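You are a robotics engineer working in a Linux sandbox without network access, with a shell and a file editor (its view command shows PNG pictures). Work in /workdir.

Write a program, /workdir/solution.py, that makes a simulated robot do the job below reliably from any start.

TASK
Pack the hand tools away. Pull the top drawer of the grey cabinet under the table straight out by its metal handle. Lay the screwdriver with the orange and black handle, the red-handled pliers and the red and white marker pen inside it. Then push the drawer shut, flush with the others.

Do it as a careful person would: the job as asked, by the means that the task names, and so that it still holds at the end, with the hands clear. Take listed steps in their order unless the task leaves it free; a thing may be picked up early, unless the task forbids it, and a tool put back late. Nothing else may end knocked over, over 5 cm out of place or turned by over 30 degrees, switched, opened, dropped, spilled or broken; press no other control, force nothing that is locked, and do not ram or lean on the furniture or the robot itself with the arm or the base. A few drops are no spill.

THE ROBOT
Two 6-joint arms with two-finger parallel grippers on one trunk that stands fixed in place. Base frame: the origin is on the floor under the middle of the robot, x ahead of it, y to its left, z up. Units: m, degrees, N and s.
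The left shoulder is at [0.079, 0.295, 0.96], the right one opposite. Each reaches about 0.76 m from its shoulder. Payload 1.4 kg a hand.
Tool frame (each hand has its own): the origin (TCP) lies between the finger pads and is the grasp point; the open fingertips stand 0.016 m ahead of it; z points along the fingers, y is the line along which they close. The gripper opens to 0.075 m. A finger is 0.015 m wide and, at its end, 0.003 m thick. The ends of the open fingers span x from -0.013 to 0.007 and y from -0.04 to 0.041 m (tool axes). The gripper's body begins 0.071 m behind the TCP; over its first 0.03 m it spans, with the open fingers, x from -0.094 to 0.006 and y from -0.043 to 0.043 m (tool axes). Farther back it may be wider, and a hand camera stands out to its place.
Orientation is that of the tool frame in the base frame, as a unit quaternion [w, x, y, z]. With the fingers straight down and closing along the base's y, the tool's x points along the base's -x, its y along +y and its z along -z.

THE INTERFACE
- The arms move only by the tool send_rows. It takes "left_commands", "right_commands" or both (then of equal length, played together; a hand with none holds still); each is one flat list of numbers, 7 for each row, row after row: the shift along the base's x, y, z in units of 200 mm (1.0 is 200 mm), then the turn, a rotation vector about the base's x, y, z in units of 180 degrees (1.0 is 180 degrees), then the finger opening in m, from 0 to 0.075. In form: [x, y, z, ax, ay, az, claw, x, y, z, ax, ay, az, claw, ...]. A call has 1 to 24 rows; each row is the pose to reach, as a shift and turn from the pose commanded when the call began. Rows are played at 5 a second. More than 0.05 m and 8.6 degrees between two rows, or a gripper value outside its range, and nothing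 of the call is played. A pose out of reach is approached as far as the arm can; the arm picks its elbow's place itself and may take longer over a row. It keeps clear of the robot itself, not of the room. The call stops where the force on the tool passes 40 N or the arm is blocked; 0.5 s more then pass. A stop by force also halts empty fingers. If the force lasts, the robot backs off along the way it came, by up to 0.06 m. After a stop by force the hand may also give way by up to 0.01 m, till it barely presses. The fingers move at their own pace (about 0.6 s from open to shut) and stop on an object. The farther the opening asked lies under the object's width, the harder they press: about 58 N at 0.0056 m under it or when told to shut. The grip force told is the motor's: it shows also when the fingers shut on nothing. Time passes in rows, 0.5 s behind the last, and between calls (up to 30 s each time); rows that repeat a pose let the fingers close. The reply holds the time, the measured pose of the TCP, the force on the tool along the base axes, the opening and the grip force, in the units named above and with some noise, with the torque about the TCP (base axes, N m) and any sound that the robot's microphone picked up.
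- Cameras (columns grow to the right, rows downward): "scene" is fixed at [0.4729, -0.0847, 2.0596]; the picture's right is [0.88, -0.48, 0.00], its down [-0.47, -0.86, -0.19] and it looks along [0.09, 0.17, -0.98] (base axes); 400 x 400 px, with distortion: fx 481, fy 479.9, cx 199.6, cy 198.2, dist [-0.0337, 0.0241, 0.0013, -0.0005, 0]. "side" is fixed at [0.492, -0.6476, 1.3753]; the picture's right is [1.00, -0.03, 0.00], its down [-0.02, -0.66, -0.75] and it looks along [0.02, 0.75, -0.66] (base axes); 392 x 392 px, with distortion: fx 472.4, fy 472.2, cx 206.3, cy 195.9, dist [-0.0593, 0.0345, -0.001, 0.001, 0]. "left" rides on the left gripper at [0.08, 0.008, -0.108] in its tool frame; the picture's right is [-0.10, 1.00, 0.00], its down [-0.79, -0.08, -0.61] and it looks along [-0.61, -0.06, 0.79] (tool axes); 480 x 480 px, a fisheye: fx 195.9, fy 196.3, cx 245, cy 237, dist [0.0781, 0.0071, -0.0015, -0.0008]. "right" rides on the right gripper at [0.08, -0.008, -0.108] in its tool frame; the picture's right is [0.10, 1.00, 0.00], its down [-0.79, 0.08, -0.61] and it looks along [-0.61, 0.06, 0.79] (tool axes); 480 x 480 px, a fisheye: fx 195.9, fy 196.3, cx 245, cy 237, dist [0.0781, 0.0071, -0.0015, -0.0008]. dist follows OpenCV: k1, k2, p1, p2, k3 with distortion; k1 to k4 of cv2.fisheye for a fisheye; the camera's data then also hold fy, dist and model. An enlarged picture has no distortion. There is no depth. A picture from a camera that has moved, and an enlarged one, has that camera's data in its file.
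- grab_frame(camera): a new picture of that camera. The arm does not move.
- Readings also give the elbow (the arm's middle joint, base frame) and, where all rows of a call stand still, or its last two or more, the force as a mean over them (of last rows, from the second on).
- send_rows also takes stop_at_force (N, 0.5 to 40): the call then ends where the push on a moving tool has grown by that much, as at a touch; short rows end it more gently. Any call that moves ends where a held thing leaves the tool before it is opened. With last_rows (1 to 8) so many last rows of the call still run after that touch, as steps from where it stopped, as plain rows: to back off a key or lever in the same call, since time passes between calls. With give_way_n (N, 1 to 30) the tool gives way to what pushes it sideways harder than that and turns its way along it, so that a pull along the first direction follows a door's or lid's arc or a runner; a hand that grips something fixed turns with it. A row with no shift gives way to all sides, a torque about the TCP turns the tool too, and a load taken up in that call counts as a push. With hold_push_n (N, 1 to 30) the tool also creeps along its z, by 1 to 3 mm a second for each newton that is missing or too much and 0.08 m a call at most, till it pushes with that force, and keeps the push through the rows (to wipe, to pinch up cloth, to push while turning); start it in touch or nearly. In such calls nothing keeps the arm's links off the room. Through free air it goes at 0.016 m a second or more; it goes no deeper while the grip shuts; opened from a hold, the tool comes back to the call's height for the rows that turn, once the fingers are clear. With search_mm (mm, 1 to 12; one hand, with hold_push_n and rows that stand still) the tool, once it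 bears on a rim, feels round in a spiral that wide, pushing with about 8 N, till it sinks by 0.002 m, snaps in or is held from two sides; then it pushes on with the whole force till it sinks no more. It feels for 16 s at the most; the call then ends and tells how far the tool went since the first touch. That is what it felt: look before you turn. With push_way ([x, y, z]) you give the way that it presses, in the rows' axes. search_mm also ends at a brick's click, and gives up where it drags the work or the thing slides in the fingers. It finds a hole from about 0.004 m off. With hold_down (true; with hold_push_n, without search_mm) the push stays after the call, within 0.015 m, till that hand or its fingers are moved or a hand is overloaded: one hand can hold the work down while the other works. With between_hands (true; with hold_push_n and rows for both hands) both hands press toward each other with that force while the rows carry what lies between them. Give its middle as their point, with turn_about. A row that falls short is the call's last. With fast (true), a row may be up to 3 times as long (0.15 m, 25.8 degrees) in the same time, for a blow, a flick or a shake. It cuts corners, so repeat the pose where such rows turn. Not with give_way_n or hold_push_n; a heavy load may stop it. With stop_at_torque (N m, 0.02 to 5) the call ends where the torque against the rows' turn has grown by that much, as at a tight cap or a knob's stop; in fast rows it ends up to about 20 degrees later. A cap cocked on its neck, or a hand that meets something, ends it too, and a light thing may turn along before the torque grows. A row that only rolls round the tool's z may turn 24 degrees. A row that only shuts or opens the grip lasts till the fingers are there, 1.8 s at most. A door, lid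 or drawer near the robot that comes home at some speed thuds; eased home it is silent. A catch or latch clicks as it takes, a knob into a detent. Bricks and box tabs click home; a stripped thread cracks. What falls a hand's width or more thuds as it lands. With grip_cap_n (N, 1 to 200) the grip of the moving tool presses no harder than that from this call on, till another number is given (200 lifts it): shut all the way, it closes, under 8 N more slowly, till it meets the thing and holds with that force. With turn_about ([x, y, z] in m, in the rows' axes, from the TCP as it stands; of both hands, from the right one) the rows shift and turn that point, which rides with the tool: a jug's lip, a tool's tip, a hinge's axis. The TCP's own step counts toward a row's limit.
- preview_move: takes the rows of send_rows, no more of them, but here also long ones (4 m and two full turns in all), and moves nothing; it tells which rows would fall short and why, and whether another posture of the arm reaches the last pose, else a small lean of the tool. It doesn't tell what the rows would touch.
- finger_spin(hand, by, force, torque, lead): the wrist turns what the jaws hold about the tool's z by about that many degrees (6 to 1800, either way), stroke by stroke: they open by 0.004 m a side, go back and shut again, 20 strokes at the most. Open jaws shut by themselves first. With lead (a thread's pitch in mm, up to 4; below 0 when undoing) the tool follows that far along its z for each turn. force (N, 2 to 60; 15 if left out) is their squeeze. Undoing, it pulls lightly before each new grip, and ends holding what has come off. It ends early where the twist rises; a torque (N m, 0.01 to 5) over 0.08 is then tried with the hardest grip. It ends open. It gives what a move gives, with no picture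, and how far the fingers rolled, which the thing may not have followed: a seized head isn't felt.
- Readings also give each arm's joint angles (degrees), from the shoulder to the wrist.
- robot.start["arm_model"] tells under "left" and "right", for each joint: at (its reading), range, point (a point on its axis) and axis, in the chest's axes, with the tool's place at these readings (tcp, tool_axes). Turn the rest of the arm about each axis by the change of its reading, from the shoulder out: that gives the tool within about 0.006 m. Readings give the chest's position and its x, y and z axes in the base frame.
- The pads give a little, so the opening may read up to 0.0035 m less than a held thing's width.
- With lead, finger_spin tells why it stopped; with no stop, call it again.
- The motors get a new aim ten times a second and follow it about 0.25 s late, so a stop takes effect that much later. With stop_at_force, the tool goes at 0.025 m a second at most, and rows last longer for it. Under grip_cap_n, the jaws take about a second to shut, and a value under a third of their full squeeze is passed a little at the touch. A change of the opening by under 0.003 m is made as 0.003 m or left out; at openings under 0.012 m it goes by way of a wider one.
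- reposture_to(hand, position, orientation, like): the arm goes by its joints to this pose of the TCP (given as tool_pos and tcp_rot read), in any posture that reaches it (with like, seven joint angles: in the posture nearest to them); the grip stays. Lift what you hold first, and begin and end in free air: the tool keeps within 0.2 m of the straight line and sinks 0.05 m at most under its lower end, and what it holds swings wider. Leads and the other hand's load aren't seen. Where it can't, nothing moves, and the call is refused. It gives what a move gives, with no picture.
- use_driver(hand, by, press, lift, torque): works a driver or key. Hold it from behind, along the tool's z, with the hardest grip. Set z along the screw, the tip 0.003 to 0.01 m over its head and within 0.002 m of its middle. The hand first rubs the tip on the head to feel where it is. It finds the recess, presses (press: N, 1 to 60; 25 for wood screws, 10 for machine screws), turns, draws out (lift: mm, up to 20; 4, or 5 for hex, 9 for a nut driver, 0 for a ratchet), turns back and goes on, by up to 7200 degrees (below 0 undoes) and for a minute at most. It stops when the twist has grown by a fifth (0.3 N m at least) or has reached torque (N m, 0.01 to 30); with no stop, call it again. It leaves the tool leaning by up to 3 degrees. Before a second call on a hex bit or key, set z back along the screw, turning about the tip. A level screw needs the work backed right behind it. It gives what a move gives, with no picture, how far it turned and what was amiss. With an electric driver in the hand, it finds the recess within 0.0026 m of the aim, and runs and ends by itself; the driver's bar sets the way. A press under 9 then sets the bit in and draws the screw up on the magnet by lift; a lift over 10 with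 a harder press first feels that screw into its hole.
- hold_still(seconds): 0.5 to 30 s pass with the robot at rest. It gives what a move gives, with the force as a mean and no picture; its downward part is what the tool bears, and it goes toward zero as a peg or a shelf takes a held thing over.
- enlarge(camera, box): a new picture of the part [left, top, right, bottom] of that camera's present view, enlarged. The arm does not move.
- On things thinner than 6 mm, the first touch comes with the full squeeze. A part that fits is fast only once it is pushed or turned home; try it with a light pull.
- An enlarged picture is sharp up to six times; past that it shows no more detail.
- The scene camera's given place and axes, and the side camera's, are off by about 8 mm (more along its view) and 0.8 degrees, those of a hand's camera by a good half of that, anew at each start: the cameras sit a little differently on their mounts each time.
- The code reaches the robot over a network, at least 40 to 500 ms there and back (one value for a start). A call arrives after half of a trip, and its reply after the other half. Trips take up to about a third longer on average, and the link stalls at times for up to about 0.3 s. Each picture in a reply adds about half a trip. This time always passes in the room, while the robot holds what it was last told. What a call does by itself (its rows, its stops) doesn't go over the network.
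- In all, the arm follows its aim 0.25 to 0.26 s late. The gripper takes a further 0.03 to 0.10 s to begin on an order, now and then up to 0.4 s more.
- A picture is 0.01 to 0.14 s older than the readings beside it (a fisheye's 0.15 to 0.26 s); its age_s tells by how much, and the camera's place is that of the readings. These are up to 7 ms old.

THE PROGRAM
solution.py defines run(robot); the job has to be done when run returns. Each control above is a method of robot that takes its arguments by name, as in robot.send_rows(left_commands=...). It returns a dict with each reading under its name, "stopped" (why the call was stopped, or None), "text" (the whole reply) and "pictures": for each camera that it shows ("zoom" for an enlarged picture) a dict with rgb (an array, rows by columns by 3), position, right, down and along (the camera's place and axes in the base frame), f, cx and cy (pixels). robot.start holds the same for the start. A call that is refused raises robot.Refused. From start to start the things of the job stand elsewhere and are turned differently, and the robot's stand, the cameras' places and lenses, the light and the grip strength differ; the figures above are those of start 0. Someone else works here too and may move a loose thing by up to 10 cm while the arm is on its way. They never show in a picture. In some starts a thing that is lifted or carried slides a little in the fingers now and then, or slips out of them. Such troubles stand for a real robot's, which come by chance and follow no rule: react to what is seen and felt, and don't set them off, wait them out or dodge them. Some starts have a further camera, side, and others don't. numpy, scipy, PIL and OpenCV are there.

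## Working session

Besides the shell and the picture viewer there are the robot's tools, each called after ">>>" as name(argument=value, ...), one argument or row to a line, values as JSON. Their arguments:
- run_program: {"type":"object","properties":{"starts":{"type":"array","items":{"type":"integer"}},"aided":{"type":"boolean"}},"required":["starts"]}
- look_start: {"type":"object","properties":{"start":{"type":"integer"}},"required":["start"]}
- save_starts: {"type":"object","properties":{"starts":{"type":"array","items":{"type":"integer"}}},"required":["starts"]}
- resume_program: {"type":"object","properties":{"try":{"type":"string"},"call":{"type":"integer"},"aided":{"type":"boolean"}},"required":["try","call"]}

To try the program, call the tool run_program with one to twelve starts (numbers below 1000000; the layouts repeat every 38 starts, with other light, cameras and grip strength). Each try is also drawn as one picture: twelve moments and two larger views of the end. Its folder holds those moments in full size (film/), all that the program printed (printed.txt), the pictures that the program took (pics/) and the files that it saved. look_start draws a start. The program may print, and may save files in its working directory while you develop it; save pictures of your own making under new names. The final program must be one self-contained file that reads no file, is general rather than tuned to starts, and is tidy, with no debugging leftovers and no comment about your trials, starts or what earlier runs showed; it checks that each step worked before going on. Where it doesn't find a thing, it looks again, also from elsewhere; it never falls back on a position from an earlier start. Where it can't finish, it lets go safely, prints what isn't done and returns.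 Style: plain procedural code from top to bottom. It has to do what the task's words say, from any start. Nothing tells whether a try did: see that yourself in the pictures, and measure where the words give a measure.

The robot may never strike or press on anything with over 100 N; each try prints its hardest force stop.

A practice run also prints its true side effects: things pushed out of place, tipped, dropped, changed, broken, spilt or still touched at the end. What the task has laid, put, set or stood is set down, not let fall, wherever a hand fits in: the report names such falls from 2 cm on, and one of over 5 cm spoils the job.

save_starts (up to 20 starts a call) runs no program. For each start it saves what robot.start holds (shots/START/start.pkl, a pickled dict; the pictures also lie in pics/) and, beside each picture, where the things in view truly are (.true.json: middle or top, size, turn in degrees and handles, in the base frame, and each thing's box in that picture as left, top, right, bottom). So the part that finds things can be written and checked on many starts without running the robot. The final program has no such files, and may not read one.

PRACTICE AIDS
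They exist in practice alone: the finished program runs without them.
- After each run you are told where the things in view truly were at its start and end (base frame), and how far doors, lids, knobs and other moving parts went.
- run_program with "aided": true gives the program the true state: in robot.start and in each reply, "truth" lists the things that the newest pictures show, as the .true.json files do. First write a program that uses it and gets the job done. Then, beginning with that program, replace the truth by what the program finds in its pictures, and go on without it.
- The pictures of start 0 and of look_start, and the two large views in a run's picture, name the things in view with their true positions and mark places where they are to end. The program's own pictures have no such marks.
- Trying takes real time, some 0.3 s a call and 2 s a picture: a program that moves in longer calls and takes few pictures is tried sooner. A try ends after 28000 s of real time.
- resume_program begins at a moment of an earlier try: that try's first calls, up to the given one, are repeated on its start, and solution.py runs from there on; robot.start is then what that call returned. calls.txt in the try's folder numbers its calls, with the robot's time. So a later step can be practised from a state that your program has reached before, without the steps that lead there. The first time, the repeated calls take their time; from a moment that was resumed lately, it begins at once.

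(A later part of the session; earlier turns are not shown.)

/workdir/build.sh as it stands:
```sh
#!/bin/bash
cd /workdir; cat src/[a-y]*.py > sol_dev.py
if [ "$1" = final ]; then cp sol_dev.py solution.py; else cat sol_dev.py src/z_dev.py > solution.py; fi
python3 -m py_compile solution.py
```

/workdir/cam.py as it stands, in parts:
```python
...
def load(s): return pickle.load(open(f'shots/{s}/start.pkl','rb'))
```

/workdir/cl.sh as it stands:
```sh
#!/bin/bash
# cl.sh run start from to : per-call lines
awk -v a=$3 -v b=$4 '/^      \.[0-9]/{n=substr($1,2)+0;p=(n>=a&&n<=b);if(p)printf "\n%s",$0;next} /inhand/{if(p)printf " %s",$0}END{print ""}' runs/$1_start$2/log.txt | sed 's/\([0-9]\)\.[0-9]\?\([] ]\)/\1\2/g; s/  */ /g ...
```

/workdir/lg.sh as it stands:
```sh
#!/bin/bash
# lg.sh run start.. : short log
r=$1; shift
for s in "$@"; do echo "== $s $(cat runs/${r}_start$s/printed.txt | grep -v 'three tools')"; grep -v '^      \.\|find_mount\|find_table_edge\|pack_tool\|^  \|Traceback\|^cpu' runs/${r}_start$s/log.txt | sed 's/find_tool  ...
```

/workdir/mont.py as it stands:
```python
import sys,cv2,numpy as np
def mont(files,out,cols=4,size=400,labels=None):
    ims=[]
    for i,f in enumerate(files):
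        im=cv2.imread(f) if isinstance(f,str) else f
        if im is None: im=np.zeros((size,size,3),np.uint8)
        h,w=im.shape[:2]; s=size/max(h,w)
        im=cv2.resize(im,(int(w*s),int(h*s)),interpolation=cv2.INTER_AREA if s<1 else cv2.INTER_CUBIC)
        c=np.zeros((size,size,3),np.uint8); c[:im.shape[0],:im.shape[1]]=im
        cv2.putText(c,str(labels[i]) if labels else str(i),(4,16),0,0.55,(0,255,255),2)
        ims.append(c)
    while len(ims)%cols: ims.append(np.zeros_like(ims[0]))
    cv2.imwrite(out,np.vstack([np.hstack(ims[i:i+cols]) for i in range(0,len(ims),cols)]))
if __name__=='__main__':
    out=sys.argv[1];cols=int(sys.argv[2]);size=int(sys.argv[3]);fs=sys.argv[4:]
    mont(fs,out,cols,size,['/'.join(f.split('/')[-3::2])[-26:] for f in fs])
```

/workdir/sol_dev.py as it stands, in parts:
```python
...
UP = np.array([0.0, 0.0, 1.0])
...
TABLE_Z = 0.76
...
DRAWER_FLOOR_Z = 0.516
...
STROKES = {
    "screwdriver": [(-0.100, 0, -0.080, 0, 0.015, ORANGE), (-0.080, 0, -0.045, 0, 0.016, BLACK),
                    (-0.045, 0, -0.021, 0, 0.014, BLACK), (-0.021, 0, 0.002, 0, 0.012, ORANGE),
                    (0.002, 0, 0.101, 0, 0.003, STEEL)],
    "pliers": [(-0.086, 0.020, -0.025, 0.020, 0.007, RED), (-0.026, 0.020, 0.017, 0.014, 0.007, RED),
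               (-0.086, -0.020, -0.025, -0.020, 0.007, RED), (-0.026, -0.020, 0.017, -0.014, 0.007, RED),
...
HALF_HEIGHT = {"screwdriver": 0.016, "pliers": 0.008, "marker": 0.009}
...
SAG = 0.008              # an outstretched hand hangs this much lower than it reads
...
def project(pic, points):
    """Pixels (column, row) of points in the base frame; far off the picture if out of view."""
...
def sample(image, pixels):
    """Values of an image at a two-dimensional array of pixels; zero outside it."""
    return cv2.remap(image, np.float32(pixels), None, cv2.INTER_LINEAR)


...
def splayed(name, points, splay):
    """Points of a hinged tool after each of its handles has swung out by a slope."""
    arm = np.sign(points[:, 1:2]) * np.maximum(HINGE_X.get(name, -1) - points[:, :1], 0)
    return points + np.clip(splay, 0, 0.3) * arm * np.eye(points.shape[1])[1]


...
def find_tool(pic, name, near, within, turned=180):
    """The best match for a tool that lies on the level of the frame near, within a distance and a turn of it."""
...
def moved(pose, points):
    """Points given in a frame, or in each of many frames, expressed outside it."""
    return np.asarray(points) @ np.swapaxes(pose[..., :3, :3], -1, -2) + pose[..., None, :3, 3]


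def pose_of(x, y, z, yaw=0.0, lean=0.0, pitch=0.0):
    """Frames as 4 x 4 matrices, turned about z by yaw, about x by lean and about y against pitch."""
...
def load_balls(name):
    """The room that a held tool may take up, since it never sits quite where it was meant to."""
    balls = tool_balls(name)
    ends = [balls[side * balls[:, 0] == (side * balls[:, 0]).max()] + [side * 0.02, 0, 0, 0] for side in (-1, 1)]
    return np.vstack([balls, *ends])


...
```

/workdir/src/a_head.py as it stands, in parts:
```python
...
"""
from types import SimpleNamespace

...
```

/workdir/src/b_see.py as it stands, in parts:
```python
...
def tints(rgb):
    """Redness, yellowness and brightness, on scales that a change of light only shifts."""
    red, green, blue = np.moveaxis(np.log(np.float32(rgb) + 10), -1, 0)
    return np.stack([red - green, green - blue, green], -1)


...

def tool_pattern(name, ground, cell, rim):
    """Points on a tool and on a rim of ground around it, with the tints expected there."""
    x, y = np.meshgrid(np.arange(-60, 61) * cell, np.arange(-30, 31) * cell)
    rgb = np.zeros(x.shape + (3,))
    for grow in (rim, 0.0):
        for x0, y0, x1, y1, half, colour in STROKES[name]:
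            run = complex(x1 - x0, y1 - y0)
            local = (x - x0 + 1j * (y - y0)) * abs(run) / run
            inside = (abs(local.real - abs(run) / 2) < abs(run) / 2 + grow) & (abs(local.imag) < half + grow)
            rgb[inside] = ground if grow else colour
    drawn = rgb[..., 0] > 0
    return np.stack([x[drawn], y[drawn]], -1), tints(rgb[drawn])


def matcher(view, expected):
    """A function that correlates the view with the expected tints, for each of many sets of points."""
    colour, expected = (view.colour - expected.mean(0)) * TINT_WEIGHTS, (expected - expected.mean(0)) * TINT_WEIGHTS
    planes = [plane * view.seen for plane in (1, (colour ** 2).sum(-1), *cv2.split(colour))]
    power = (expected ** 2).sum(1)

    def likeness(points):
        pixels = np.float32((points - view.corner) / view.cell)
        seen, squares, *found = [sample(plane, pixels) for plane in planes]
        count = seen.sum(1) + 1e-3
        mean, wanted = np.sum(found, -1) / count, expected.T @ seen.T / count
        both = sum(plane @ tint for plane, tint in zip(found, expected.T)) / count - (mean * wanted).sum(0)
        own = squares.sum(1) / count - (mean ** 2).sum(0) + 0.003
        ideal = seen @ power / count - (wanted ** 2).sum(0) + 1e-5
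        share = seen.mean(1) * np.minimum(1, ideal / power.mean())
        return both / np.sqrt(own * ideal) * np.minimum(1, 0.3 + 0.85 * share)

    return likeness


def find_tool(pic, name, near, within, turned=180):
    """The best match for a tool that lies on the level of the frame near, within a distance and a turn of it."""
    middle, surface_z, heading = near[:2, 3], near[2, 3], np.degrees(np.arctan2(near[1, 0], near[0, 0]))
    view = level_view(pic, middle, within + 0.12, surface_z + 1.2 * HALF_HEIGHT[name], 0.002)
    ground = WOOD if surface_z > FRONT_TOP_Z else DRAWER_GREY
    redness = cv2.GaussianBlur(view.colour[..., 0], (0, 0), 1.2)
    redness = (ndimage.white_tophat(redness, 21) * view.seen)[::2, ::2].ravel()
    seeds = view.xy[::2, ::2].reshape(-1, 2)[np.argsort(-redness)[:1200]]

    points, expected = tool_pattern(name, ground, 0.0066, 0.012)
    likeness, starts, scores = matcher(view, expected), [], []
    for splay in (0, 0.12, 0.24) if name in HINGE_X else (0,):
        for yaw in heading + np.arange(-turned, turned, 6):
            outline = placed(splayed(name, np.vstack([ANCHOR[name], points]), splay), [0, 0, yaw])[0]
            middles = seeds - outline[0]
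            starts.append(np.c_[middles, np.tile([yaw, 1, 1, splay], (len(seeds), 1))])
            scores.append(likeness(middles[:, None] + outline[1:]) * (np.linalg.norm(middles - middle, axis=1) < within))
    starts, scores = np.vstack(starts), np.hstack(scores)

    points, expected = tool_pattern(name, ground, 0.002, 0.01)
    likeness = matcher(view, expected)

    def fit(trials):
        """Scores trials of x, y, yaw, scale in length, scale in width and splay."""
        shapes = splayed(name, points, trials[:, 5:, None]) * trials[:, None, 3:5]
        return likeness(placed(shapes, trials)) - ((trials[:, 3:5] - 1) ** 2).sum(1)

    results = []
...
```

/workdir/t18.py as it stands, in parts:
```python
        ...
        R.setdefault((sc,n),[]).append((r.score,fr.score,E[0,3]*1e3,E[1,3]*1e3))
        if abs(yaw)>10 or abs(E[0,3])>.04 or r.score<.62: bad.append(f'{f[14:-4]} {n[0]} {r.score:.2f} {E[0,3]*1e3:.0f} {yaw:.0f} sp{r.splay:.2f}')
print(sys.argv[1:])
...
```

```bash
cd /workdir && cat src/z_dev.py && ./lg.sh 012 14 9 4 5
```

```text
# ---- dev wrapper
import pickle as _pk, time as _tm, traceback as _tb
np.set_printoptions(precision=1, suppress=True, linewidth=220)
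_D = SimpleNamespace(n=0, truth={}, job=None, name=None, plan=None)
_EXTRA = True
_N = {'screwdriver': 'cross screwdriver', 'pliers': 'pliers', 'marker': 'marker pen'}
def _log(*a):
    with open('log.txt', 'a') as f: print(*a, file=f)
def _fmt(v):
    if isinstance(v, np.ndarray) and v.shape == (4, 4):
        return f"<{v[0,3]:.3f},{v[1,3]:.3f},{v[2,3]:.3f},{np.degrees(np.arctan2(v[1,0],v[0,0])):.0f}>"
    if isinstance(v, SimpleNamespace):
        if hasattr(v, 'robot'): _D.job = v; return ''
        if hasattr(v, 'hold'): return f"[{' '.join(str(k) for k in v.key)} {v.cost:.1f}/{getattr(v,'total',0):.1f} goal{_fmt(np.linalg.inv(_D.job.cabinet)@v.goal)}]"
        if hasattr(v, 'splay'): return f'{v.name[:3]} {v.score:.2f}' + (f' sp{v.splay:.2f}' if v.name == 'pliers' else '')
        return 'ns'
    if isinstance(v, dict): return 'pic'
    if isinstance(v, (tuple, list)): return '(' + ' '.join(_fmt(x) for x in v) + ')'
    if isinstance(v, (float, np.floating)): return f'{v:.3f}'
    if isinstance(v, np.ndarray): return _fmt(v.tolist()) if v.size <= 6 else 'arr'
    return str(v)
class _Spy:
    def __init__(s, r): s.r = r; s.start = r.start; s.Refused = r.Refused; s.note(r.start)
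    def note(s, r):
        for t in r.get('truth', []):
            o = _D.truth.get(t['name']); _D.truth[t['name']] = t
            if o and t['name'] in ('cross screwdriver','pliers','marker pen','hex key','sponge','parts brush') and 'centre' in t and _D.job and min(_D.job.opening.values()) > 0 and np.linalg.norm(np.subtract(t['centre'], o['centre'])) > 0.008:
                _log('## moved', _D.n, t['name'], np.subtract(t['centre'], o['centre']) * 1000, t.get('yaw', 0) - o.get('yaw', 0))
    def __getattr__(s, k):
        def f(**kw):
            r = getattr(s.r, k)(**kw); _D.n += 1; s.note(r)
            if k == 'send_rows':
                h = 'left' if 'left_commands' in kw else 'right'; rows = np.reshape(kw[h + '_commands'], (-1, 7))
                aim = _D.job.aim[h][:3, 3] + rows[-1, :3] * .2; p = np.array(r[h + '_tool_pos'])
                extra = {a: b for a, b in r.items() if a not in s.start and 'mean' not in a and 'allow' not in a and a != 'stops so far'}
                _log(f"      .{_D.n} {h[0]}{len(rows)} t{r['clock']}", p * 1000, 'lag', (p - aim) * 1000, 'rot', turn_between(_D.job.aim[h], _read_pose(SimpleNamespace(reading=r), h)) - rows[-1, 3:6] * 180, 'F', np.array(r[h + '_force']), 'gap', r[h + '_finger_gap'], r[h + '_grip_force'], np.delete(r[h + '_joint angles'], 2).round().astype(int))
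                t = _D.truth.get(_N.get(_D.name))
                if t and rows[-1, 6] == 0 and _D.plan and _D.plan.hand == h:
                    e = _read_pose(SimpleNamespace(reading=r), h) @ np.linalg.inv(_D.plan.hold)
                    _log('      .  inhand', moved(np.linalg.inv(e), [t['centre']])[0] * 1000, round((t.get('yaw', 0) - np.degrees(np.arctan2(e[1, 0], e[0, 0])) + 180) % 360 - 180), t.get('tilt'))
                if r['stopped'] or extra: _log('!!', _D.n, '/'.join(f.name for f in _tb.extract_stack()[-9:-2] if f.name != 'f'), str(r['stopped'] or extra)[:70])
            return r
        return f
def _true(n):
    t = _D.truth.get(n)
    return _fmt(np.linalg.inv(_D.truth['H']) @ pose_of(*t['centre'], t.get('yaw', 0))) + f"t{t.get('tilt')}" if t and 'H' in _D.truth else ''
def _wrap(name):
    g = globals()[name]
    def f(*a, **kw):
        if name == 'pack_tool': _D.name = a[1]
        if name == 'pick_up': _D.plan = a[2]
        if name == 'shut_drawer': _D.plan = None; _log('IN', *[_true(n) for n in (*_N.values(), 'hex key')], _D.truth.get('top drawer', {}).get('now'))
        r = g(*a, **kw); more = ''
        if name == 'lay_down': more = 'TRUE' + _true(_N[a[1].name])
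        if name == 'look':
            _pk.dump(dict(pic=r, reading=_D.job.reading, truth=dict(_D.truth), cabinet=_D.job.cabinet, pulled=_D.job.pulled), open(f'p{_D.n:03d}_{a[1]}.pkl', 'wb')); _D.cam = a[1]; return r
        if name == 'find_tool':
            t = _D.truth.get(_N[a[1]]); more = _D.cam[0] + ('D' if r.place[2, 3] < .6 else '') + (' ERR' + _fmt(np.linalg.inv(pose_of(*t['centre'], t.get('yaw', 0))) @ r.place) if t else _fmt(r.place))
        if name == 'find_cabinet' and 'H' in _D.truth: more = 'ERR' + _fmt(np.linalg.inv(_D.truth['H']) @ r[0])
        if name == 'open_drawer': more = _fmt(_D.job.pulled) + f" true {_D.truth.get('top drawer', {}).get('now')}"
        if name == 'push_home': more = _fmt(in_cabinet(a[0], tcp_of(a[0], 'right')))
        _log(_D.n, name, _fmt(r), more); return r
    globals()[name] = f
for _n in ('look find_tool find_cabinet find_mount find_table_edge plan_transfer feel_down pick_up lay_down pack_tool open_drawer shut_drawer push_home').split():
    if _n in globals(): _wrap(_n)
_read_pose = read_pose
def read_pose(job, hand):
    _D.job = job; return _read_pose(job, hand)
_run = run
def run(robot):
    spy = _Spy(robot); t = _tm.process_time()
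    if 'top drawer' in _D.truth: _D.truth['H'] = pose_of(*_D.truth['top drawer']['handles'][0][:2], 0, -135)
    try: _run(spy)
    except Exception: _log(_tb.format_exc()); print(_tb.format_exc()[-400:])
    _log('cpu', round(_tm.process_time() - t), 'calls', _D.n)
== 14 

6 cab ( .744) <-.008,.009,-.011,-1>
9 cab ( .782) <-.011,.010,-.014,-1>
16 open_drawer None .285 true .2966
18 scr .67 s <-.016,.002,-.015,-1> [L 0 0 0 -5 .2/3.8 <-.070,-.180,-165>] 
22 scr .82 l <-.008,.001,-.015,1> [L 0 0 0 -5 .2/3.8 <-.070,-.180,-165>] 
25 scr .82 l <-.006,.001,-.015,1> fd .001 pick True fd -.000 
53 lay True TRUE<-.091,-.174,.775,-167>t0
56 scr .71 s <.008,.000,-.015,0> [L 180 0 25 25 3.3/6.4 <.080,-.010,-165>] 
60 scr .51 l <-.058,-.025,-.015,-2>
63 scr .71 s <.008,-.000,-.015,0> [L 180 0 25 25 3.3/6.4 <.080,-.010,-165>] 
67 scr .52 l <-.060,-.026,-.015,-2>
70 scr .71 s <.008,.000,-.015,0> [L 180 0 25 25 3.3/6.4 <.080,-.010,-165>] 
74 scr .51 l <-.059,-.026,-.015,0>
77 scr .71 s <.008,.000,-.015,0> [L 180 0 25 25 3.3/6.4 <.080,-.010,-165>] 
81 scr .51 l <-.059,-.024,-.015,2>
84 scr .71 s <.008,.000,-.015,0> [L 180 0 25 25 3.3/6.4 <.080,-.010,-165>] 
88 scr .51 l <-.060,-.025,-.015,2>
91 scr .71 s <.008,-.000,-.015,-0> [R 0 2 -10 15 1.5/6.0 <.080,.040,180>] 
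94 scr .72 r <-.029,-.007,-.015,1> [R 0 2 -10 10 1.0/3.5 <.080,.040,180>] 
97 scr .66 r <-.028,-.009,-.015,1> fd .003 pick True fd -.006 
129 lay True TRUE<.041,.057,.531,176>t0
132 scr .68 rD <-.124,.002,-.015,-179>
134 pli .82 sp-.02 s <.014,.012,-.008,-0> [L 0 6 -5 45 3.0/6.7 <-.070,-.180,165>] 
137 pli .87 sp-.01 l <.001,.005,-.008,0> [L 0 6 -5 45 2.9/6.7 <-.070,-.180,165>] 
140 pli .83 sp-.03 l <-.006,.006,-.008,-0> fd .003 pick True fd .004 
165 lay True TRUE<-.075,-.160,.768,164>t1
167 pli .80 sp-.07 s <.007,.015,-.008,0> [R 0 0 0 35 .9/3.3 <.060,-.030,-165>] 
170 pli .86 sp-.04 r <-.019,-.006,-.008,-0> [R 0 0 0 35 .9/3.3 <.060,-.030,-165>] 
173 pli .74 sp-.01 r <-.035,-.008,-.008,-1> fd -.007 pick True 
190 lay False TRUE<-.075,-.157,.768,166>t1
192 pli .80 sp-.00 s <.007,.014,-.008,0> [R 0 0 0 35 1.9/4.3 <.060,-.030,-165>] 
195 pli .86 sp-.02 r <-.021,-.006,-.008,1> [R 0 0 0 35 1.9/4.3 <.060,-.030,-165>] 
198 pli .73 sp-.07 r <-.036,-.009,-.008,-1> fd -.008 pick True fd -.009 
229 lay True TRUE<.019,-.022,.523,-162>t1
232 pli .76 sp-.03 rD <-.025,.020,-.007,1>
234 mar .82 s <-.011,.000,-.009,0> [R 180 4 -5 40 1.3/4.7 <.040,.010,15>] 
237 mar .83 r <.024,.001,-.009,0> [R 180 4 -5 40 1.2/4.7 <.040,.010,15>] 
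240 mar .74 r <.035,.005,-.009,0> fd -.008 pick True fd -.013 
274 lay True TRUE<.003,.017,.525,13>t0
277 mar .75 rD <.025,-.010,-.009,1>
IN <.034,.057,.531,176>t0 <.021,-.022,.523,-164>t1 <.003,.017,.525,13>t0 <.169,.001,.518,100>t0 .2904
!! 289 run/shut_drawer/push_home/nudge/reach {'heard': 'click'}
291 push_home True (-.029 .065 .552)
292 shut_drawer True 
== 9 

6 cab ( .744) <-.003,-.002,.000,-1>
9 cab ( .833) <-.002,-.004,.002,-1>
18 open_drawer None .310 true .2996
20 scr .74 s <.003,-.001,-.015,-1> [L 180 0 5 25 .7/1.8 <.080,-.030,-165>] 
23 scr .77 l <.003,-.002,-.015,-2> [L 180 0 5 25 .7/1.8 <.080,-.030,-165>] 
26 scr .73 l <.004,-.003,-.015,-1> fd -.002 pick True fd .001 
56 lay True TRUE<.077,-.036,.531,-168>t0
61 scr .70 rD <.002,-.005,-.015,-2>
63 pli .83 sp-.08 s <.005,.017,-.008,-0> [L 180 5 20 40 4.0/8.1 <-.070,-.090,-165>] 
67 pli .86 sp-.02 l <.004,.015,-.008,-1> [L 180 5 20 40 4.1/8.1 <-.070,-.090,-165>] 
70 pli .80 sp-.07 l <.012,.012,-.008,-1> fd .002 pick True fd .001 
98 lay True TRUE<-.075,-.082,.768,-159>t1
101 pli .82 sp-.04 s <-.003,.015,-.008,-1> [R 0 0 0 35 .9/2.3 <.060,.020,-165>] 
104 pli .83 sp-.04 r <.002,.008,-.008,-2> [R 0 0 0 35 .9/2.3 <.060,.020,-165>] 
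107 pli .83 sp-.03 r <-.001,.008,-.008,-2> fd .003 pick True fd .000 
134 lay True TRUE<.054,.028,.523,-165>t1
137 pli .79 sp-.01 rD <.001,.003,-.007,-2>
139 mar .85 s <-.000,-.009,-.009,0> [L 180 4 0 -10 .3/4.3 <-.070,-.120,-165>] 
143 mar .86 l <.002,-.005,-.009,-1> [L 180 4 0 -10 .3/4.3 <-.070,-.120,-165>] 
146 mar .85 l <.002,-.003,-.009,-1> fd .001 
## moved 160 marker pen [-13. 2. -1.] .0 pick True fd -.001 
175 lay True TRUE<-.069,-.122,.769,-164>t18
178 mar .78 s <-.001,.010,-.009,-1> [R 0 0 0 10 2.1/3.9 <.140,-.050,-165>] 
181 mar .82 r <.004,-.000,-.009,-3> [R 0 0 0 10 2.1/3.9 <.140,-.050,-165>] 
184 mar .79 r <.002,.000,-.009,-3> fd .002 pick True fd .003 
212 lay True TRUE<.139,-.052,.526,-164>t36
215 mar .78 rD <.004,-.003,-.010,-2>
IN <.074,-.040,.531,-161>t0 <.054,.028,.523,-165>t1 <.139,-.052,.526,-164>t36 <.177,.000,.518,101>t0 .2957
!! 224 run/shut_drawer/push_home/nudge/reach {'heard': 'click'}
226 push_home True (-.030 .071 .572)
227 shut_drawer True 
== 4 

6 cab ( .827) <-.001,-.007,-.005,1>
9 cab ( .833) <-.003,-.005,-.007,1>
16 open_drawer None .291 true .2987
18 scr .75 s <-.007,.005,-.015,2> [L 180 0 5 15 .4/1.5 <.080,-.040,-165>] 
22 scr .66 l <-.013,-.012,-.015,-5> [L 180 0 5 15 .4/1.6 <.080,-.040,-165>] 
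25 scr .56 l <-.009,-.012,-.015,-5> fd -.003 pick True fd .005 
57 lay True TRUE<.060,-.064,.531,-166>t0
62 scr .69 rD <-.109,.003,-.015,-177>
64 pli .82 sp-.03 s <.004,.020,-.008,0> [L 0 5 -25 0 3.9/6.5 <.100,.050,180>] 
67 pli .85 sp-.06 l <-.005,.014,-.008,-7> [L 0 5 -25 0 4.1/6.7 <.100,.050,180>] 
70 pli .84 sp-.08 l <-.005,.014,-.008,-8> fd .004 pick True fd .008 
96 lay True TRUE<.076,.055,.524,-164>t2
101 pli .78 sp-.01 rD <-.002,.016,-.008,3>
103 mar .79 s <-.002,-.006,-.009,1> [R 180 8 -20 45 5.6/9.4 <-.070,-.120,15>] 
106 mar .84 r <.011,-.002,-.009,3> [R 180 8 -20 45 5.4/9.2 <-.070,-.120,15>] 
109 mar .77 r <.023,.000,-.009,3> fd .003 pick True 
126 lay False TRUE<-.112,.136,.770,6>t126
128 mar .81 s <-.003,-.009,-.010,2> [R 180 7 -20 45 4.7/8.5 <-.070,-.120,-15>] 
131 mar .85 r <.011,-.004,-.010,4> [R 180 6 -20 45 4.2/7.7 <.040,.020,-15>] 
134 mar .79 r <.018,-.000,-.010,4> fd .002 pick True fd .005 
## moved 162 marker pen [-10. 12. -10.] 19.0
164 lay True TRUE<.028,.010,.525,-0>t36
167 mar .72 rD <.004,-.007,-.009,3>
IN <.060,-.064,.531,-166>t0 <.072,.057,.524,-165>t2 <.028,.010,.525,-0>t36 <.173,.008,.518,98>t0 .2986
!! 175 run/shut_drawer/push_home/nudge/reach {'heard': 'click'}
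178 push_home True (-.028 .071 .566)
179 shut_drawer True 
== 5 

6 cab ( .878) <-.007,.009,-.004,-1>
9 cab ( .865) <-.006,.005,-.002,-1>
17 open_drawer None .292 true .2854
19 scr .71 s <.006,-.009,-.015,-1> [L 180 0 -5 10 .7/1.4 <.080,-.040,180>] 
22 scr .74 l <-.007,-.008,-.015,-3> [L 180 0 -5 10 .4/1.1 <.080,-.040,180>] 
25 scr .79 l <-.002,-.007,-.015,-4> fd .002 pick True fd .001 
56 lay True TRUE<.049,-.042,.531,174>t0
61 scr .70 rD <-.001,-.001,-.015,-4>
63 pli .84 sp-.01 s <-.012,.013,-.008,-1> [L 180 2 -5 5 1.8/2.7 <.100,.040,15>] 
66 pli .87 sp.00 l <-.004,.016,-.008,-2> [L 180 2 -10 5 1.8/3.3 <.100,.040,15>] 
69 pli .84 sp-.01 l <-.002,.012,-.008,-2> fd .005 pick True fd .006 
96 lay True TRUE<.089,.033,.524,9>t1
101 pli .77 sp-.05 rD <.001,.007,-.008,-3>
103 mar .86 s <.011,.002,-.009,-2> [L 180 2 15 40 3.0/4.6 <.120,.000,-165>] 
107 mar .87 l <-.019,.003,-.009,-1> [L 180 6 5 40 2.0/6.6 <-.070,-.060,-15>] 
110 mar .78 l <-.011,.003,-.009,-2> fd .009 pick True fd .004 
136 lay True TRUE<-.071,-.071,.768,-15>t36
139 mar .82 s <.001,-.011,-.008,-0> [L 180 5 -5 0 .5/1.8 <.120,.000,15>] 
142 mar .84 l <.001,.007,-.008,-3> [L 180 5 -5 0 .5/1.8 <.120,.000,15>] 
145 mar .84 l <.005,.007,-.008,-2> fd .001 pick True fd .002 
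## moved 172 marker pen [-7. 5. -1.] .0
173 lay True TRUE<.107,-.008,.523,15>t54
178 mar .79 rD <-.000,-.001,-.007,-3>
IN <.049,-.042,.531,171>t0 <.088,.035,.524,10>t1 <.107,-.008,.523,15>t54 <.166,.005,.518,100>t0 .2854
!! 187 run/shut_drawer/push_home/nudge/reach {'heard': 'click'}
189 push_home True (-.028 .070 .565)
190 shut_drawer True 
```

```bash
cd /workdir && cat ov.py; ls runs/012_start14 | head -50; python3 ov.py 3 480 012_start14/p060 012_start14/p094 012_start4/p025; ./cl.sh 012 14 57 60
```

```text
"""python3 ov.py cols size file[:tool].. -> v/a.png with mask outline and fit"""
import sys,pickle,glob
from sol_dev import *
from mont import mont
N={'screwdriver':'cross screwdriver','pliers':'pliers','marker':'marker pen'}
ims=[];lab=[]
for a in sys.argv[3:]:
    f,*n=a.split(':');f=glob.glob(f'runs/{f}*.pkl')[0];d=pickle.load(open(f,'rb'));pic=d['pic'];im=pic['rgb'][...,::-1].copy();l=f[5:-4].replace('start','')
    if 'shown' in pic: cv2.drawContours(im,cv2.findContours(pic['shown'],cv2.RETR_LIST,cv2.CHAIN_APPROX_NONE)[0],-1,(0,255,0),1)
    ims.append(im);lab.append(l)
mont(ims,'v/a.png',int(sys.argv[1]),int(sys.argv[2]),lab)
calls.txt
film
film.png
log.txt
p003_scene.pkl
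p006_right.pkl
p009_right.pkl
p018_scene.pkl
p022_left.pkl
p025_left.pkl
p056_scene.pkl
p060_left.pkl
p063_scene.pkl
p067_left.pkl
p070_scene.pkl
p074_left.pkl
p077_scene.pkl
p081_left.pkl
p084_scene.pkl
p088_left.pkl
p091_scene.pkl
p094_right.pkl
p097_right.pkl
p132_right.pkl
p134_scene.pkl
p137_left.pkl
p140_left.pkl
p167_scene.pkl
p170_right.pkl
p173_right.pkl
p192_scene.pkl
p195_right.pkl
p198_right.pkl
p232_right.pkl
p234_scene.pkl
p237_right.pkl
p240_right.pkl
p277_right.pkl
pics
printed.txt
solution.py

 .57 l24 [413 362 906] lag [-0 2 -2] rot [-0 0 0] F [-0 0 -0] gap 0.0748 0 [-13 13 107 49 70 -71]
 .58 l11 [414 137 895] lag [-0 2 -3] rot [0 1 0] F [4 -0 1] gap 0.0748 0 [18 11 115 36 60 -104]
```

View /workdir/v/a.png

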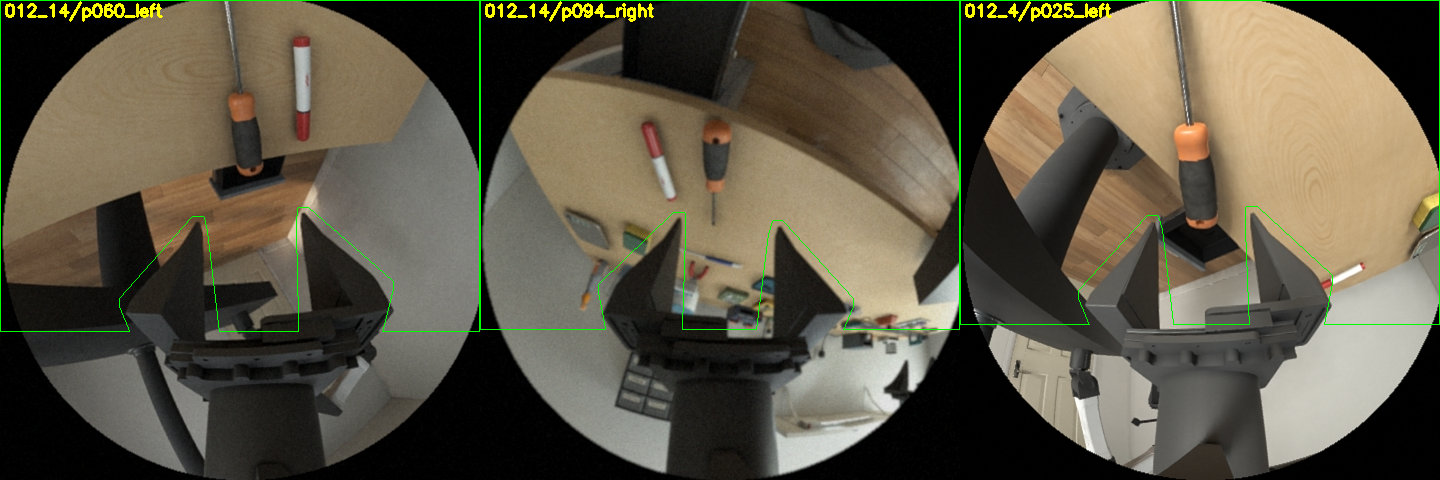

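```bash
cd /workdir && nproc && cat > t20.py <<'E'
"""hand views over the table: true score and best score with the true tool painted out"""
import sys,pickle,glob,re,os
from multiprocessing import Pool
from sol_dev import *
N={'scr':('screwdriver','cross screwdriver'),'pli':('pliers','pliers'),'mar':('marker','marker pen')}
def jobs():
    for d in sorted(glob.glob('runs/01[0-9]_start*')):
        if not os.path.exists(d+'/log.txt'): continue
        for l in open(d+'/log.txt'):
            m=re.match(r'(\d+) find_tool (\w+) [\d.]+ (?:sp\S+ )?([lr]) ERR',l)
            if m: yield glob.glob(f'{d}/p{int(m[1]):03d}_*.pkl')[0],m[2]
def one(a):
    cv2.setNumThreads(1)
    f,k=a;d=pickle.load(open(f,'rb'));pic=dict(d['pic']);n,tn=N[k];t=d['truth'][tn]
    pic['position']=pic['position']-SAG*UP
    near=pose_of(*t['centre'][:2],TABLE_Z,t['yaw'])
    r=find_tool(pic,n,near,0.15,60);e=np.linalg.inv(near)@r.place
    b=splayed(n,load_balls(n),r.splay);m=np.zeros(pic['rgb'].shape[:2],np.uint8)
    pts=np.vstack([b[:,:3]+(b[:,3:]+0.006)*np.array(v) for v in ((1,1,1),(1,-1,1),(-1,1,1),(-1,-1,1),(1,1,-1),(1,-1,-1),(-1,1,-1),(-1,-1,-1))])
    px=project(pic,moved(r.place,pts));px=px[px[:,0]>-1000]
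    cv2.fillConvexPoly(m,cv2.convexHull(np.int32(px)),1)
    ring=cv2.dilate(m,np.ones((15,15),np.uint8))>m
    p2=dict(pic);p2['rgb']=pic['rgb'].copy();p2['rgb'][m>0]=np.median(pic['rgb'][ring],0)
    r2=find_tool(p2,n,near,0.15,60);e2=np.linalg.inv(near)@r2.place
    g=lambda e:(round(e[0,3]*1000),round(e[1,3]*1000),round(np.degrees(np.arctan2(e[1,0],e[0,0]))))
    return k,f[5:-4],round(float(r.score),2),g(e),round(float(r2.score),2),g(e2)
if __name__=='__main__':
    R=Pool(4).map(one,list(jobs()))
    for k in N:
        S=[r for r in R if r[0]==k];print(k,len(S))
        for r in sorted(S,key=lambda r:r[2])[:9]: print('  true ',r[1:4])
        for r in sorted(S,key=lambda r:-r[4])[:7]: print('  false',r[1],r[4:])
E
time OMP_NUM_THREADS=1 python3 t20.py
```

```text
2
scr 35
  true  ('012_start14/p060_left', 0.51, (-60, -26, -1))
  true  ('012_start14/p067_left', 0.51, (-61, -24, 0))
  true  ('012_start14/p074_left', 0.51, (-63, -24, 0))
  true  ('012_start14/p081_left', 0.51, (-60, -25, 0))
  true  ('012_start14/p088_left', 0.51, (-61, -26, 1))
  true  ('011_start4/p025_left', 0.56, (-9, -12, -5))
  true  ('011_start4/p079_left', 0.56, (-9, -10, -6))
  true  ('012_start4/p025_left', 0.56, (-9, -12, -5))
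  true  ('011_start4/p052_left', 0.64, (-10, -13, -6))
  false 012_start14/p067_left (0.55, (-64, 70, 44))
  false 012_start14/p074_left (0.55, (-64, 70, 44))
  false 012_start14/p060_left (0.54, (-63, 71, 45))
  false 012_start14/p081_left (0.54, (-61, 69, 42))
  false 012_start14/p088_left (0.54, (-63, 68, 42))
  false 012_start31/p025_left (0.51, (-6, 59, 7))
  false 011_start4/p079_left (0.49, (40, 99, 50))
pli 38
  true  ('012_start14/p173_right', 0.73, (-32, -8, -1))
  true  ('012_start14/p198_right', 0.75, (-32, -9, -1))
  true  ('011_start3/p102_left', 0.78, (-6, 8, -1))
  true  ('011_start0/p066_left', 0.79, (6, 1, -2))
  true  ('011_start3/p099_left', 0.79, (-2, 6, -1))
  true  ('012_start9/p070_left', 0.81, (14, 12, -1))
  true  ('011_start26/p101_right', 0.82, (0, 20, -2))
  true  ('011_start0/p063_left', 0.83, (0, 2, -1))
  true  ('011_start26/p067_left', 0.83, (-15, 10, -1))
  false 011_start15/p097_right (0.41, (156, -25, -17))
  false 012_start14/p170_right (0.36, (-21, -79, 26))
  false 012_start14/p195_right (0.36, (-25, -76, 23))
  false 012_start29/p068_left (0.31, (154, -27, -66))
  false 012_start9/p104_right (0.31, (-19, -90, 10))
  false 012_start9/p107_right (0.31, (-19, -89, 7))
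  false 011_start26/p064_left (0.29, (101, -72, -67))
mar 36
  true  ('011_start26/p140_left', 0.6, (-113, -8, 17))
  true  ('011_start26/p146_left', 0.6, (6, 2, -3))
  true  ('011_start0/p106_left', 0.67, (10, 2, -2))
  true  ('011_start26/p143_left', 0.69, (-2, 2, -3))
  true  ('012_start14/p240_right', 0.74, (35, 5, 0))
  true  ('011_start4/p181_right', 0.76, (21, 2, 3))
  true  ('011_start0/p103_left', 0.77, (5, 3, -1))
  true  ('012_start4/p109_right', 0.77, (23, 0, 3))
  true  ('011_start4/p159_right', 0.78, (18, 1, 2))
  false 011_start26/p140_left (0.61, (7, 2, -1))
  false 012_start29/p149_left (0.44, (-146, -22, 34))
  false 012_start31/p105_left (0.38, (-85, -126, -14))
  false 012_start5/p142_left (0.36, (67, 17, 43))
  false 012_start9/p143_left (0.35, (85, -103, 58))
  false 012_start31/p108_left (0.33, (-70, -127, 2))
  false 012_start9/p146_left (0.33, (-23, -161, -58))
real	1m29.972s
user	2m20.831s
sys	0m31.592s
```

```bash
cd /workdir && cat > t21.py <<'E'
import sys,pickle,glob
from sol_dev import *
from mont import mont
N={'scr':('screwdriver','cross screwdriver'),'pli':('pliers','pliers'),'mar':('marker','marker pen')}
ims=[];lab=[]
for a in sys.argv[1:]:
    f,k=a.split(':');f=glob.glob(f'runs/{f}*.pkl')[0];d=pickle.load(open(f,'rb'));pic=dict(d['pic']);n,tn=N[k];t=d['truth'][tn]
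    pic['position']=pic['position']-SAG*UP
    z=TABLE_Z if t['centre'][2]>.6 else DRAWER_FLOOR_Z
    near=pose_of(*t['centre'][:2],z,t['yaw'])
    u,v=np.meshgrid(np.arange(-200,200)*.001,np.arange(-200,200)*.001)
    im=sample(pic['rgb'],project(pic,moved(near,np.stack([u,-v,0*u+1.2*HALF_HEIGHT[n]],-1))))[...,::-1].copy()
    l=a
    for w,tn,c in ((0.15,60,(0,255,0)),(0.025,12,(255,255,0))):
        r=find_tool(pic,n,near,w,tn);e=np.linalg.inv(near)@r.place;l+=f' {r.score:.2f}'
        for x0,y0,x1,y1,h,_ in STROKES[n]:
            q=moved(e,splayed(n,np.array([(x0,y0-h,0),(x1,y1-h,0),(x1,y1+h,0),(x0,y0+h,0)]),r.splay))
            cv2.polylines(im,[np.int32(np.c_[200+q[:,0]*1000,200-q[:,1]*1000])],True,c,1)
    ims.append(im);lab.append(l.replace('start',''))
mont(ims,'v/a.png',min(4,len(ims)),400,lab)
E
python3 t21.py 012_start14/p060:scr 012_start4/p025:scr 011_start26/p140:mar 012_start31/p025:scr; grep -h '## moved' runs/*/log.txt | awk '{print}' | head -30
```

```text
## moved 1 slot car chassis [8. 7. 0.] 0.0
## moved 1 slot car chassis [7. 7. 0.] 0.0
## moved 2 slot car chassis [-15. -14.   0.] 0.0
## moved 2 slot car chassis [8. 7. 0.] 0.0
## moved 2 slot car chassis [7. 7. 0.] 0.0
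## moved 3 slot car chassis [-15. -14.   0.] 0.0
## moved 3 slot car chassis [8. 7. 0.] 0.0
## moved 3 slot car chassis [7. 7. 0.] 0.0
## moved 4 slot car chassis [-15. -14.   0.] 0.0
## moved 4 slot car chassis [8. 7. 0.] 0.0
## moved 4 slot car chassis [7. 7. 0.] 0.0
## moved 5 slot car chassis [-15. -14.   0.] 0.0
## moved 5 slot car chassis [8. 7. 0.] 0.0
## moved 5 slot car chassis [7. 7. 0.] 0.0
## moved 6 slot car chassis [-15. -14.   0.] 0.0
## moved 6 slot car chassis [8. 7. 0.] 0.0
## moved 6 slot car chassis [7. 7. 0.] 0.0
## moved 7 slot car chassis [-15. -14.   0.] 0.0
## moved 7 slot car chassis [8. 7. 0.] 0.0
## moved 7 slot car chassis [7. 7. 0.] 0.0
## moved 8 slot car chassis [-15. -14.   0.] 0.0
## moved 8 slot car chassis [8. 7. 0.] 0.0
## moved 8 slot car chassis [7. 7. 0.] 0.0
## moved 9 slot car chassis [-15. -14.   0.] 0.0
## moved 9 slot car chassis [8. 7. 0.] 0.0
## moved 9 slot car chassis [7. 7. 0.] 0.0
## moved 10 slot car chassis [-15. -14.   0.] 0.0
## moved 10 slot car chassis [8. 7. 0.] 0.0
## moved 10 slot car chassis [7. 7. 0.] 0.0
## moved 11 slot car chassis [-15. -14.   0.] 0.0
```

View /workdir/v/a.png

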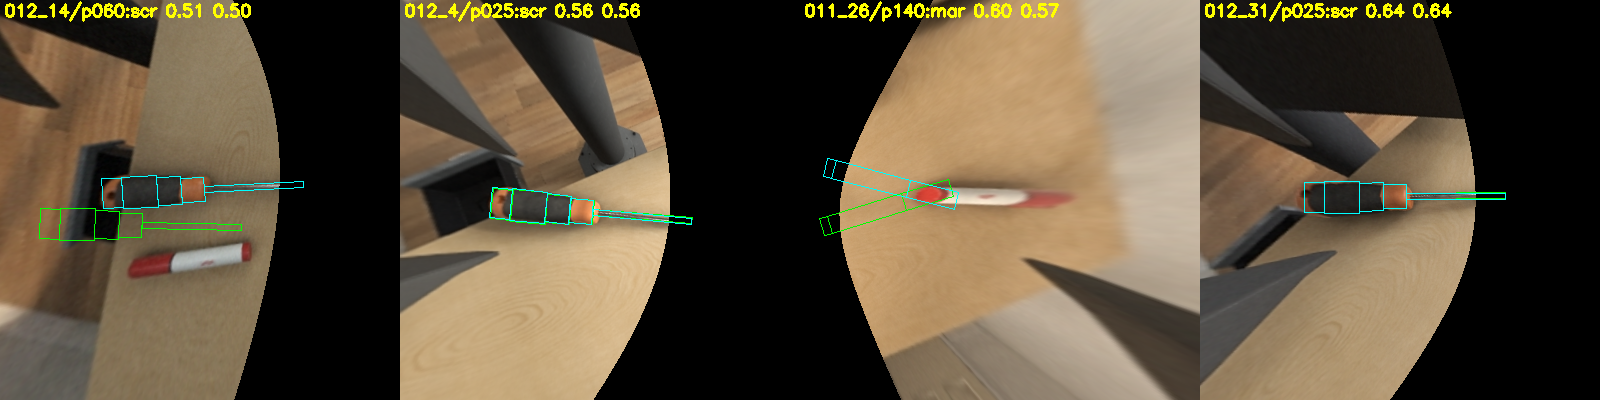

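```bash
cd /workdir && cp -r src src_012 && python3 - <<'E'
s=open('src/b_see.py').read()
a=s.index('def tool_pattern');b=s.index('def matcher')
s=s[:a]+'''def tool_pattern(name, ground, cell, rim, eye=UP):
    """Points on a tool and on a rim of ground around it, with the tints that an eye in the tool's frame sees there."""
    x, y = np.meshgrid(np.arange(-75, 76) * cell, np.arange(-30, 31) * cell)
    slant = (complex(*eye[:2]) - x - 1j * y) / (eye[2] - HALF_HEIGHT[name])
    rgb = np.zeros(x.shape + (3,))
    for grow, height, stroke in product((rim, 0.0), np.linspace(-1, 1, 17) * HALF_HEIGHT[name], STROKES[name]):
        x0, y0, x1, y1, half, colour = stroke
        run, bulge = complex(x1 - x0, y1 - y0), 1 - (height / min(half, HALF_HEIGHT[name])) ** 2
        if bulge > 0:
            local = (x - x0 + 1j * (y - y0) + height * slant - run / 2) * abs(run) / run
            inside = (abs(local.real) < abs(run) / 2 + grow) & (abs(local.imag) < half * np.sqrt(bulge) + grow)
            rgb[inside] = ground if grow else colour
    drawn = rgb[..., 0] > 0
    return np.stack([x[drawn], y[drawn]], -1), tints(rgb[drawn])


'''+s[b:]
s=s.replace("surface_z + 1.2 * HALF_HEIGHT[name]","surface_z + HALF_HEIGHT[name]")
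s=s.replace("    redness = cv2.GaussianBlur(view","    eye = moved(np.linalg.inv(near), [pic[\"position\"]])[0] if turned < 90 else UP\n    redness = cv2.GaussianBlur(view")
s=s.replace("0.0066, 0.012)","0.0066, 0.012, eye)").replace("ground, 0.002, 0.01)","ground, 0.002, 0.01, eye)")
open('src/b_see.py','w').write(s)
s=open('src/a_head.py').read()
s=s.replace("from types import","from itertools import product\nfrom types import")
open('src/a_head.py','w').write(s)
E
./build.sh; python3 t21.py 012_start14/p060:scr 012_start4/p025:scr 011_start26/p140:mar 012_start31/p025:scr;  sed -i 's/Pool(4)/Pool(2)/' t20.py; time OMP_NUM_THREADS=1 python3 t20.py
```

```text
scr 35
  true  ('012_start14/p060_left', 0.54, (3, 10, 1))
  true  ('012_start14/p067_left', 0.54, (4, 10, 2))
  true  ('012_start14/p074_left', 0.54, (3, 10, 1))
  true  ('012_start14/p088_left', 0.54, (3, 10, 2))
  true  ('012_start14/p081_left', 0.55, (4, 10, 1))
  true  ('011_start4/p025_left', 0.59, (-7, -13, -5))
  true  ('011_start4/p079_left', 0.6, (-6, -11, -5))
  true  ('012_start4/p025_left', 0.6, (-6, -13, -5))
  true  ('011_start4/p052_left', 0.64, (-10, -14, -6))
  false 011_start4/p079_left (0.53, (43, 104, 50))
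  false 012_start31/p025_left (0.53, (-3, 64, 9))
  false 011_start4/p025_left (0.51, (38, 94, 49))
  false 011_start4/p052_left (0.51, (18, 100, 53))
  false 012_start4/p025_left (0.51, (39, 94, 48))
  false 012_start31/p022_left (0.47, (-124, -60, -17))
  false 011_start0/p021_left (0.45, (105, 107, -59))
pli 38
  true  ('012_start14/p173_right', 0.66, (-33, -8, 0))
  true  ('012_start14/p198_right', 0.67, (-43, -8, 0))
  true  ('012_start9/p070_left', 0.75, (13, 13, 1))
  true  ('011_start3/p099_left', 0.79, (-2, 6, -1))
  true  ('011_start3/p102_left', 0.79, (-5, 7, -1))
  true  ('012_start9/p067_left', 0.81, (2, 15, -1))
  true  ('011_start4/p123_left', 0.82, (-2, -1, -7))
  true  ('012_start29/p108_left', 0.82, (-8, 5, 4))
  true  ('012_start5/p069_left', 0.82, (0, 13, -2))
  false 011_start15/p097_right (0.4, (156, -26, -19))
  false 012_start14/p195_right (0.37, (-26, -78, 23))
  false 012_start14/p170_right (0.32, (-16, -77, 15))
  false 012_start29/p068_left (0.32, (150, -26, -58))
  false 011_start15/p094_right (0.31, (151, -34, -14))
  false 011_start26/p064_left (0.31, (98, -72, -68))
  false 011_start15/p066_left (0.3, (108, -25, -21))
mar 36
  true  ('012_start14/p240_right', 0.65, (45, 6, -1))
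  true  ('011_start4/p181_right', 0.72, (26, 4, 2))
  true  ('012_start4/p109_right', 0.75, (30, 2, 1))
  true  ('012_start4/p134_right', 0.75, (22, 1, 2))
  true  ('011_start26/p140_left', 0.76, (-10, 4, -2))
  true  ('011_start26/p146_left', 0.78, (-7, 2, -2))
  true  ('011_start4/p159_right', 0.78, (27, 2, 2))
  true  ('011_start0/p106_left', 0.82, (-10, 3, -1))
  true  ('012_start14/p237_right', 0.82, (27, 1, 0))
  false 012_start29/p149_left (0.44, (-142, -51, -26))
  false 012_start31/p105_left (0.38, (-84, -127, -12))
  false 012_start9/p143_left (0.35, (85, -103, 58))
  false 012_start5/p142_left (0.34, (72, 17, 52))
  false 012_start9/p146_left (0.34, (-26, -168, -56))
  false 012_start31/p108_left (0.32, (-72, -133, 6))
  false 012_start29/p152_left (0.29, (-132, -45, 60))
real	1m50.089s
user	2m52.976s
sys	0m34.282s
```

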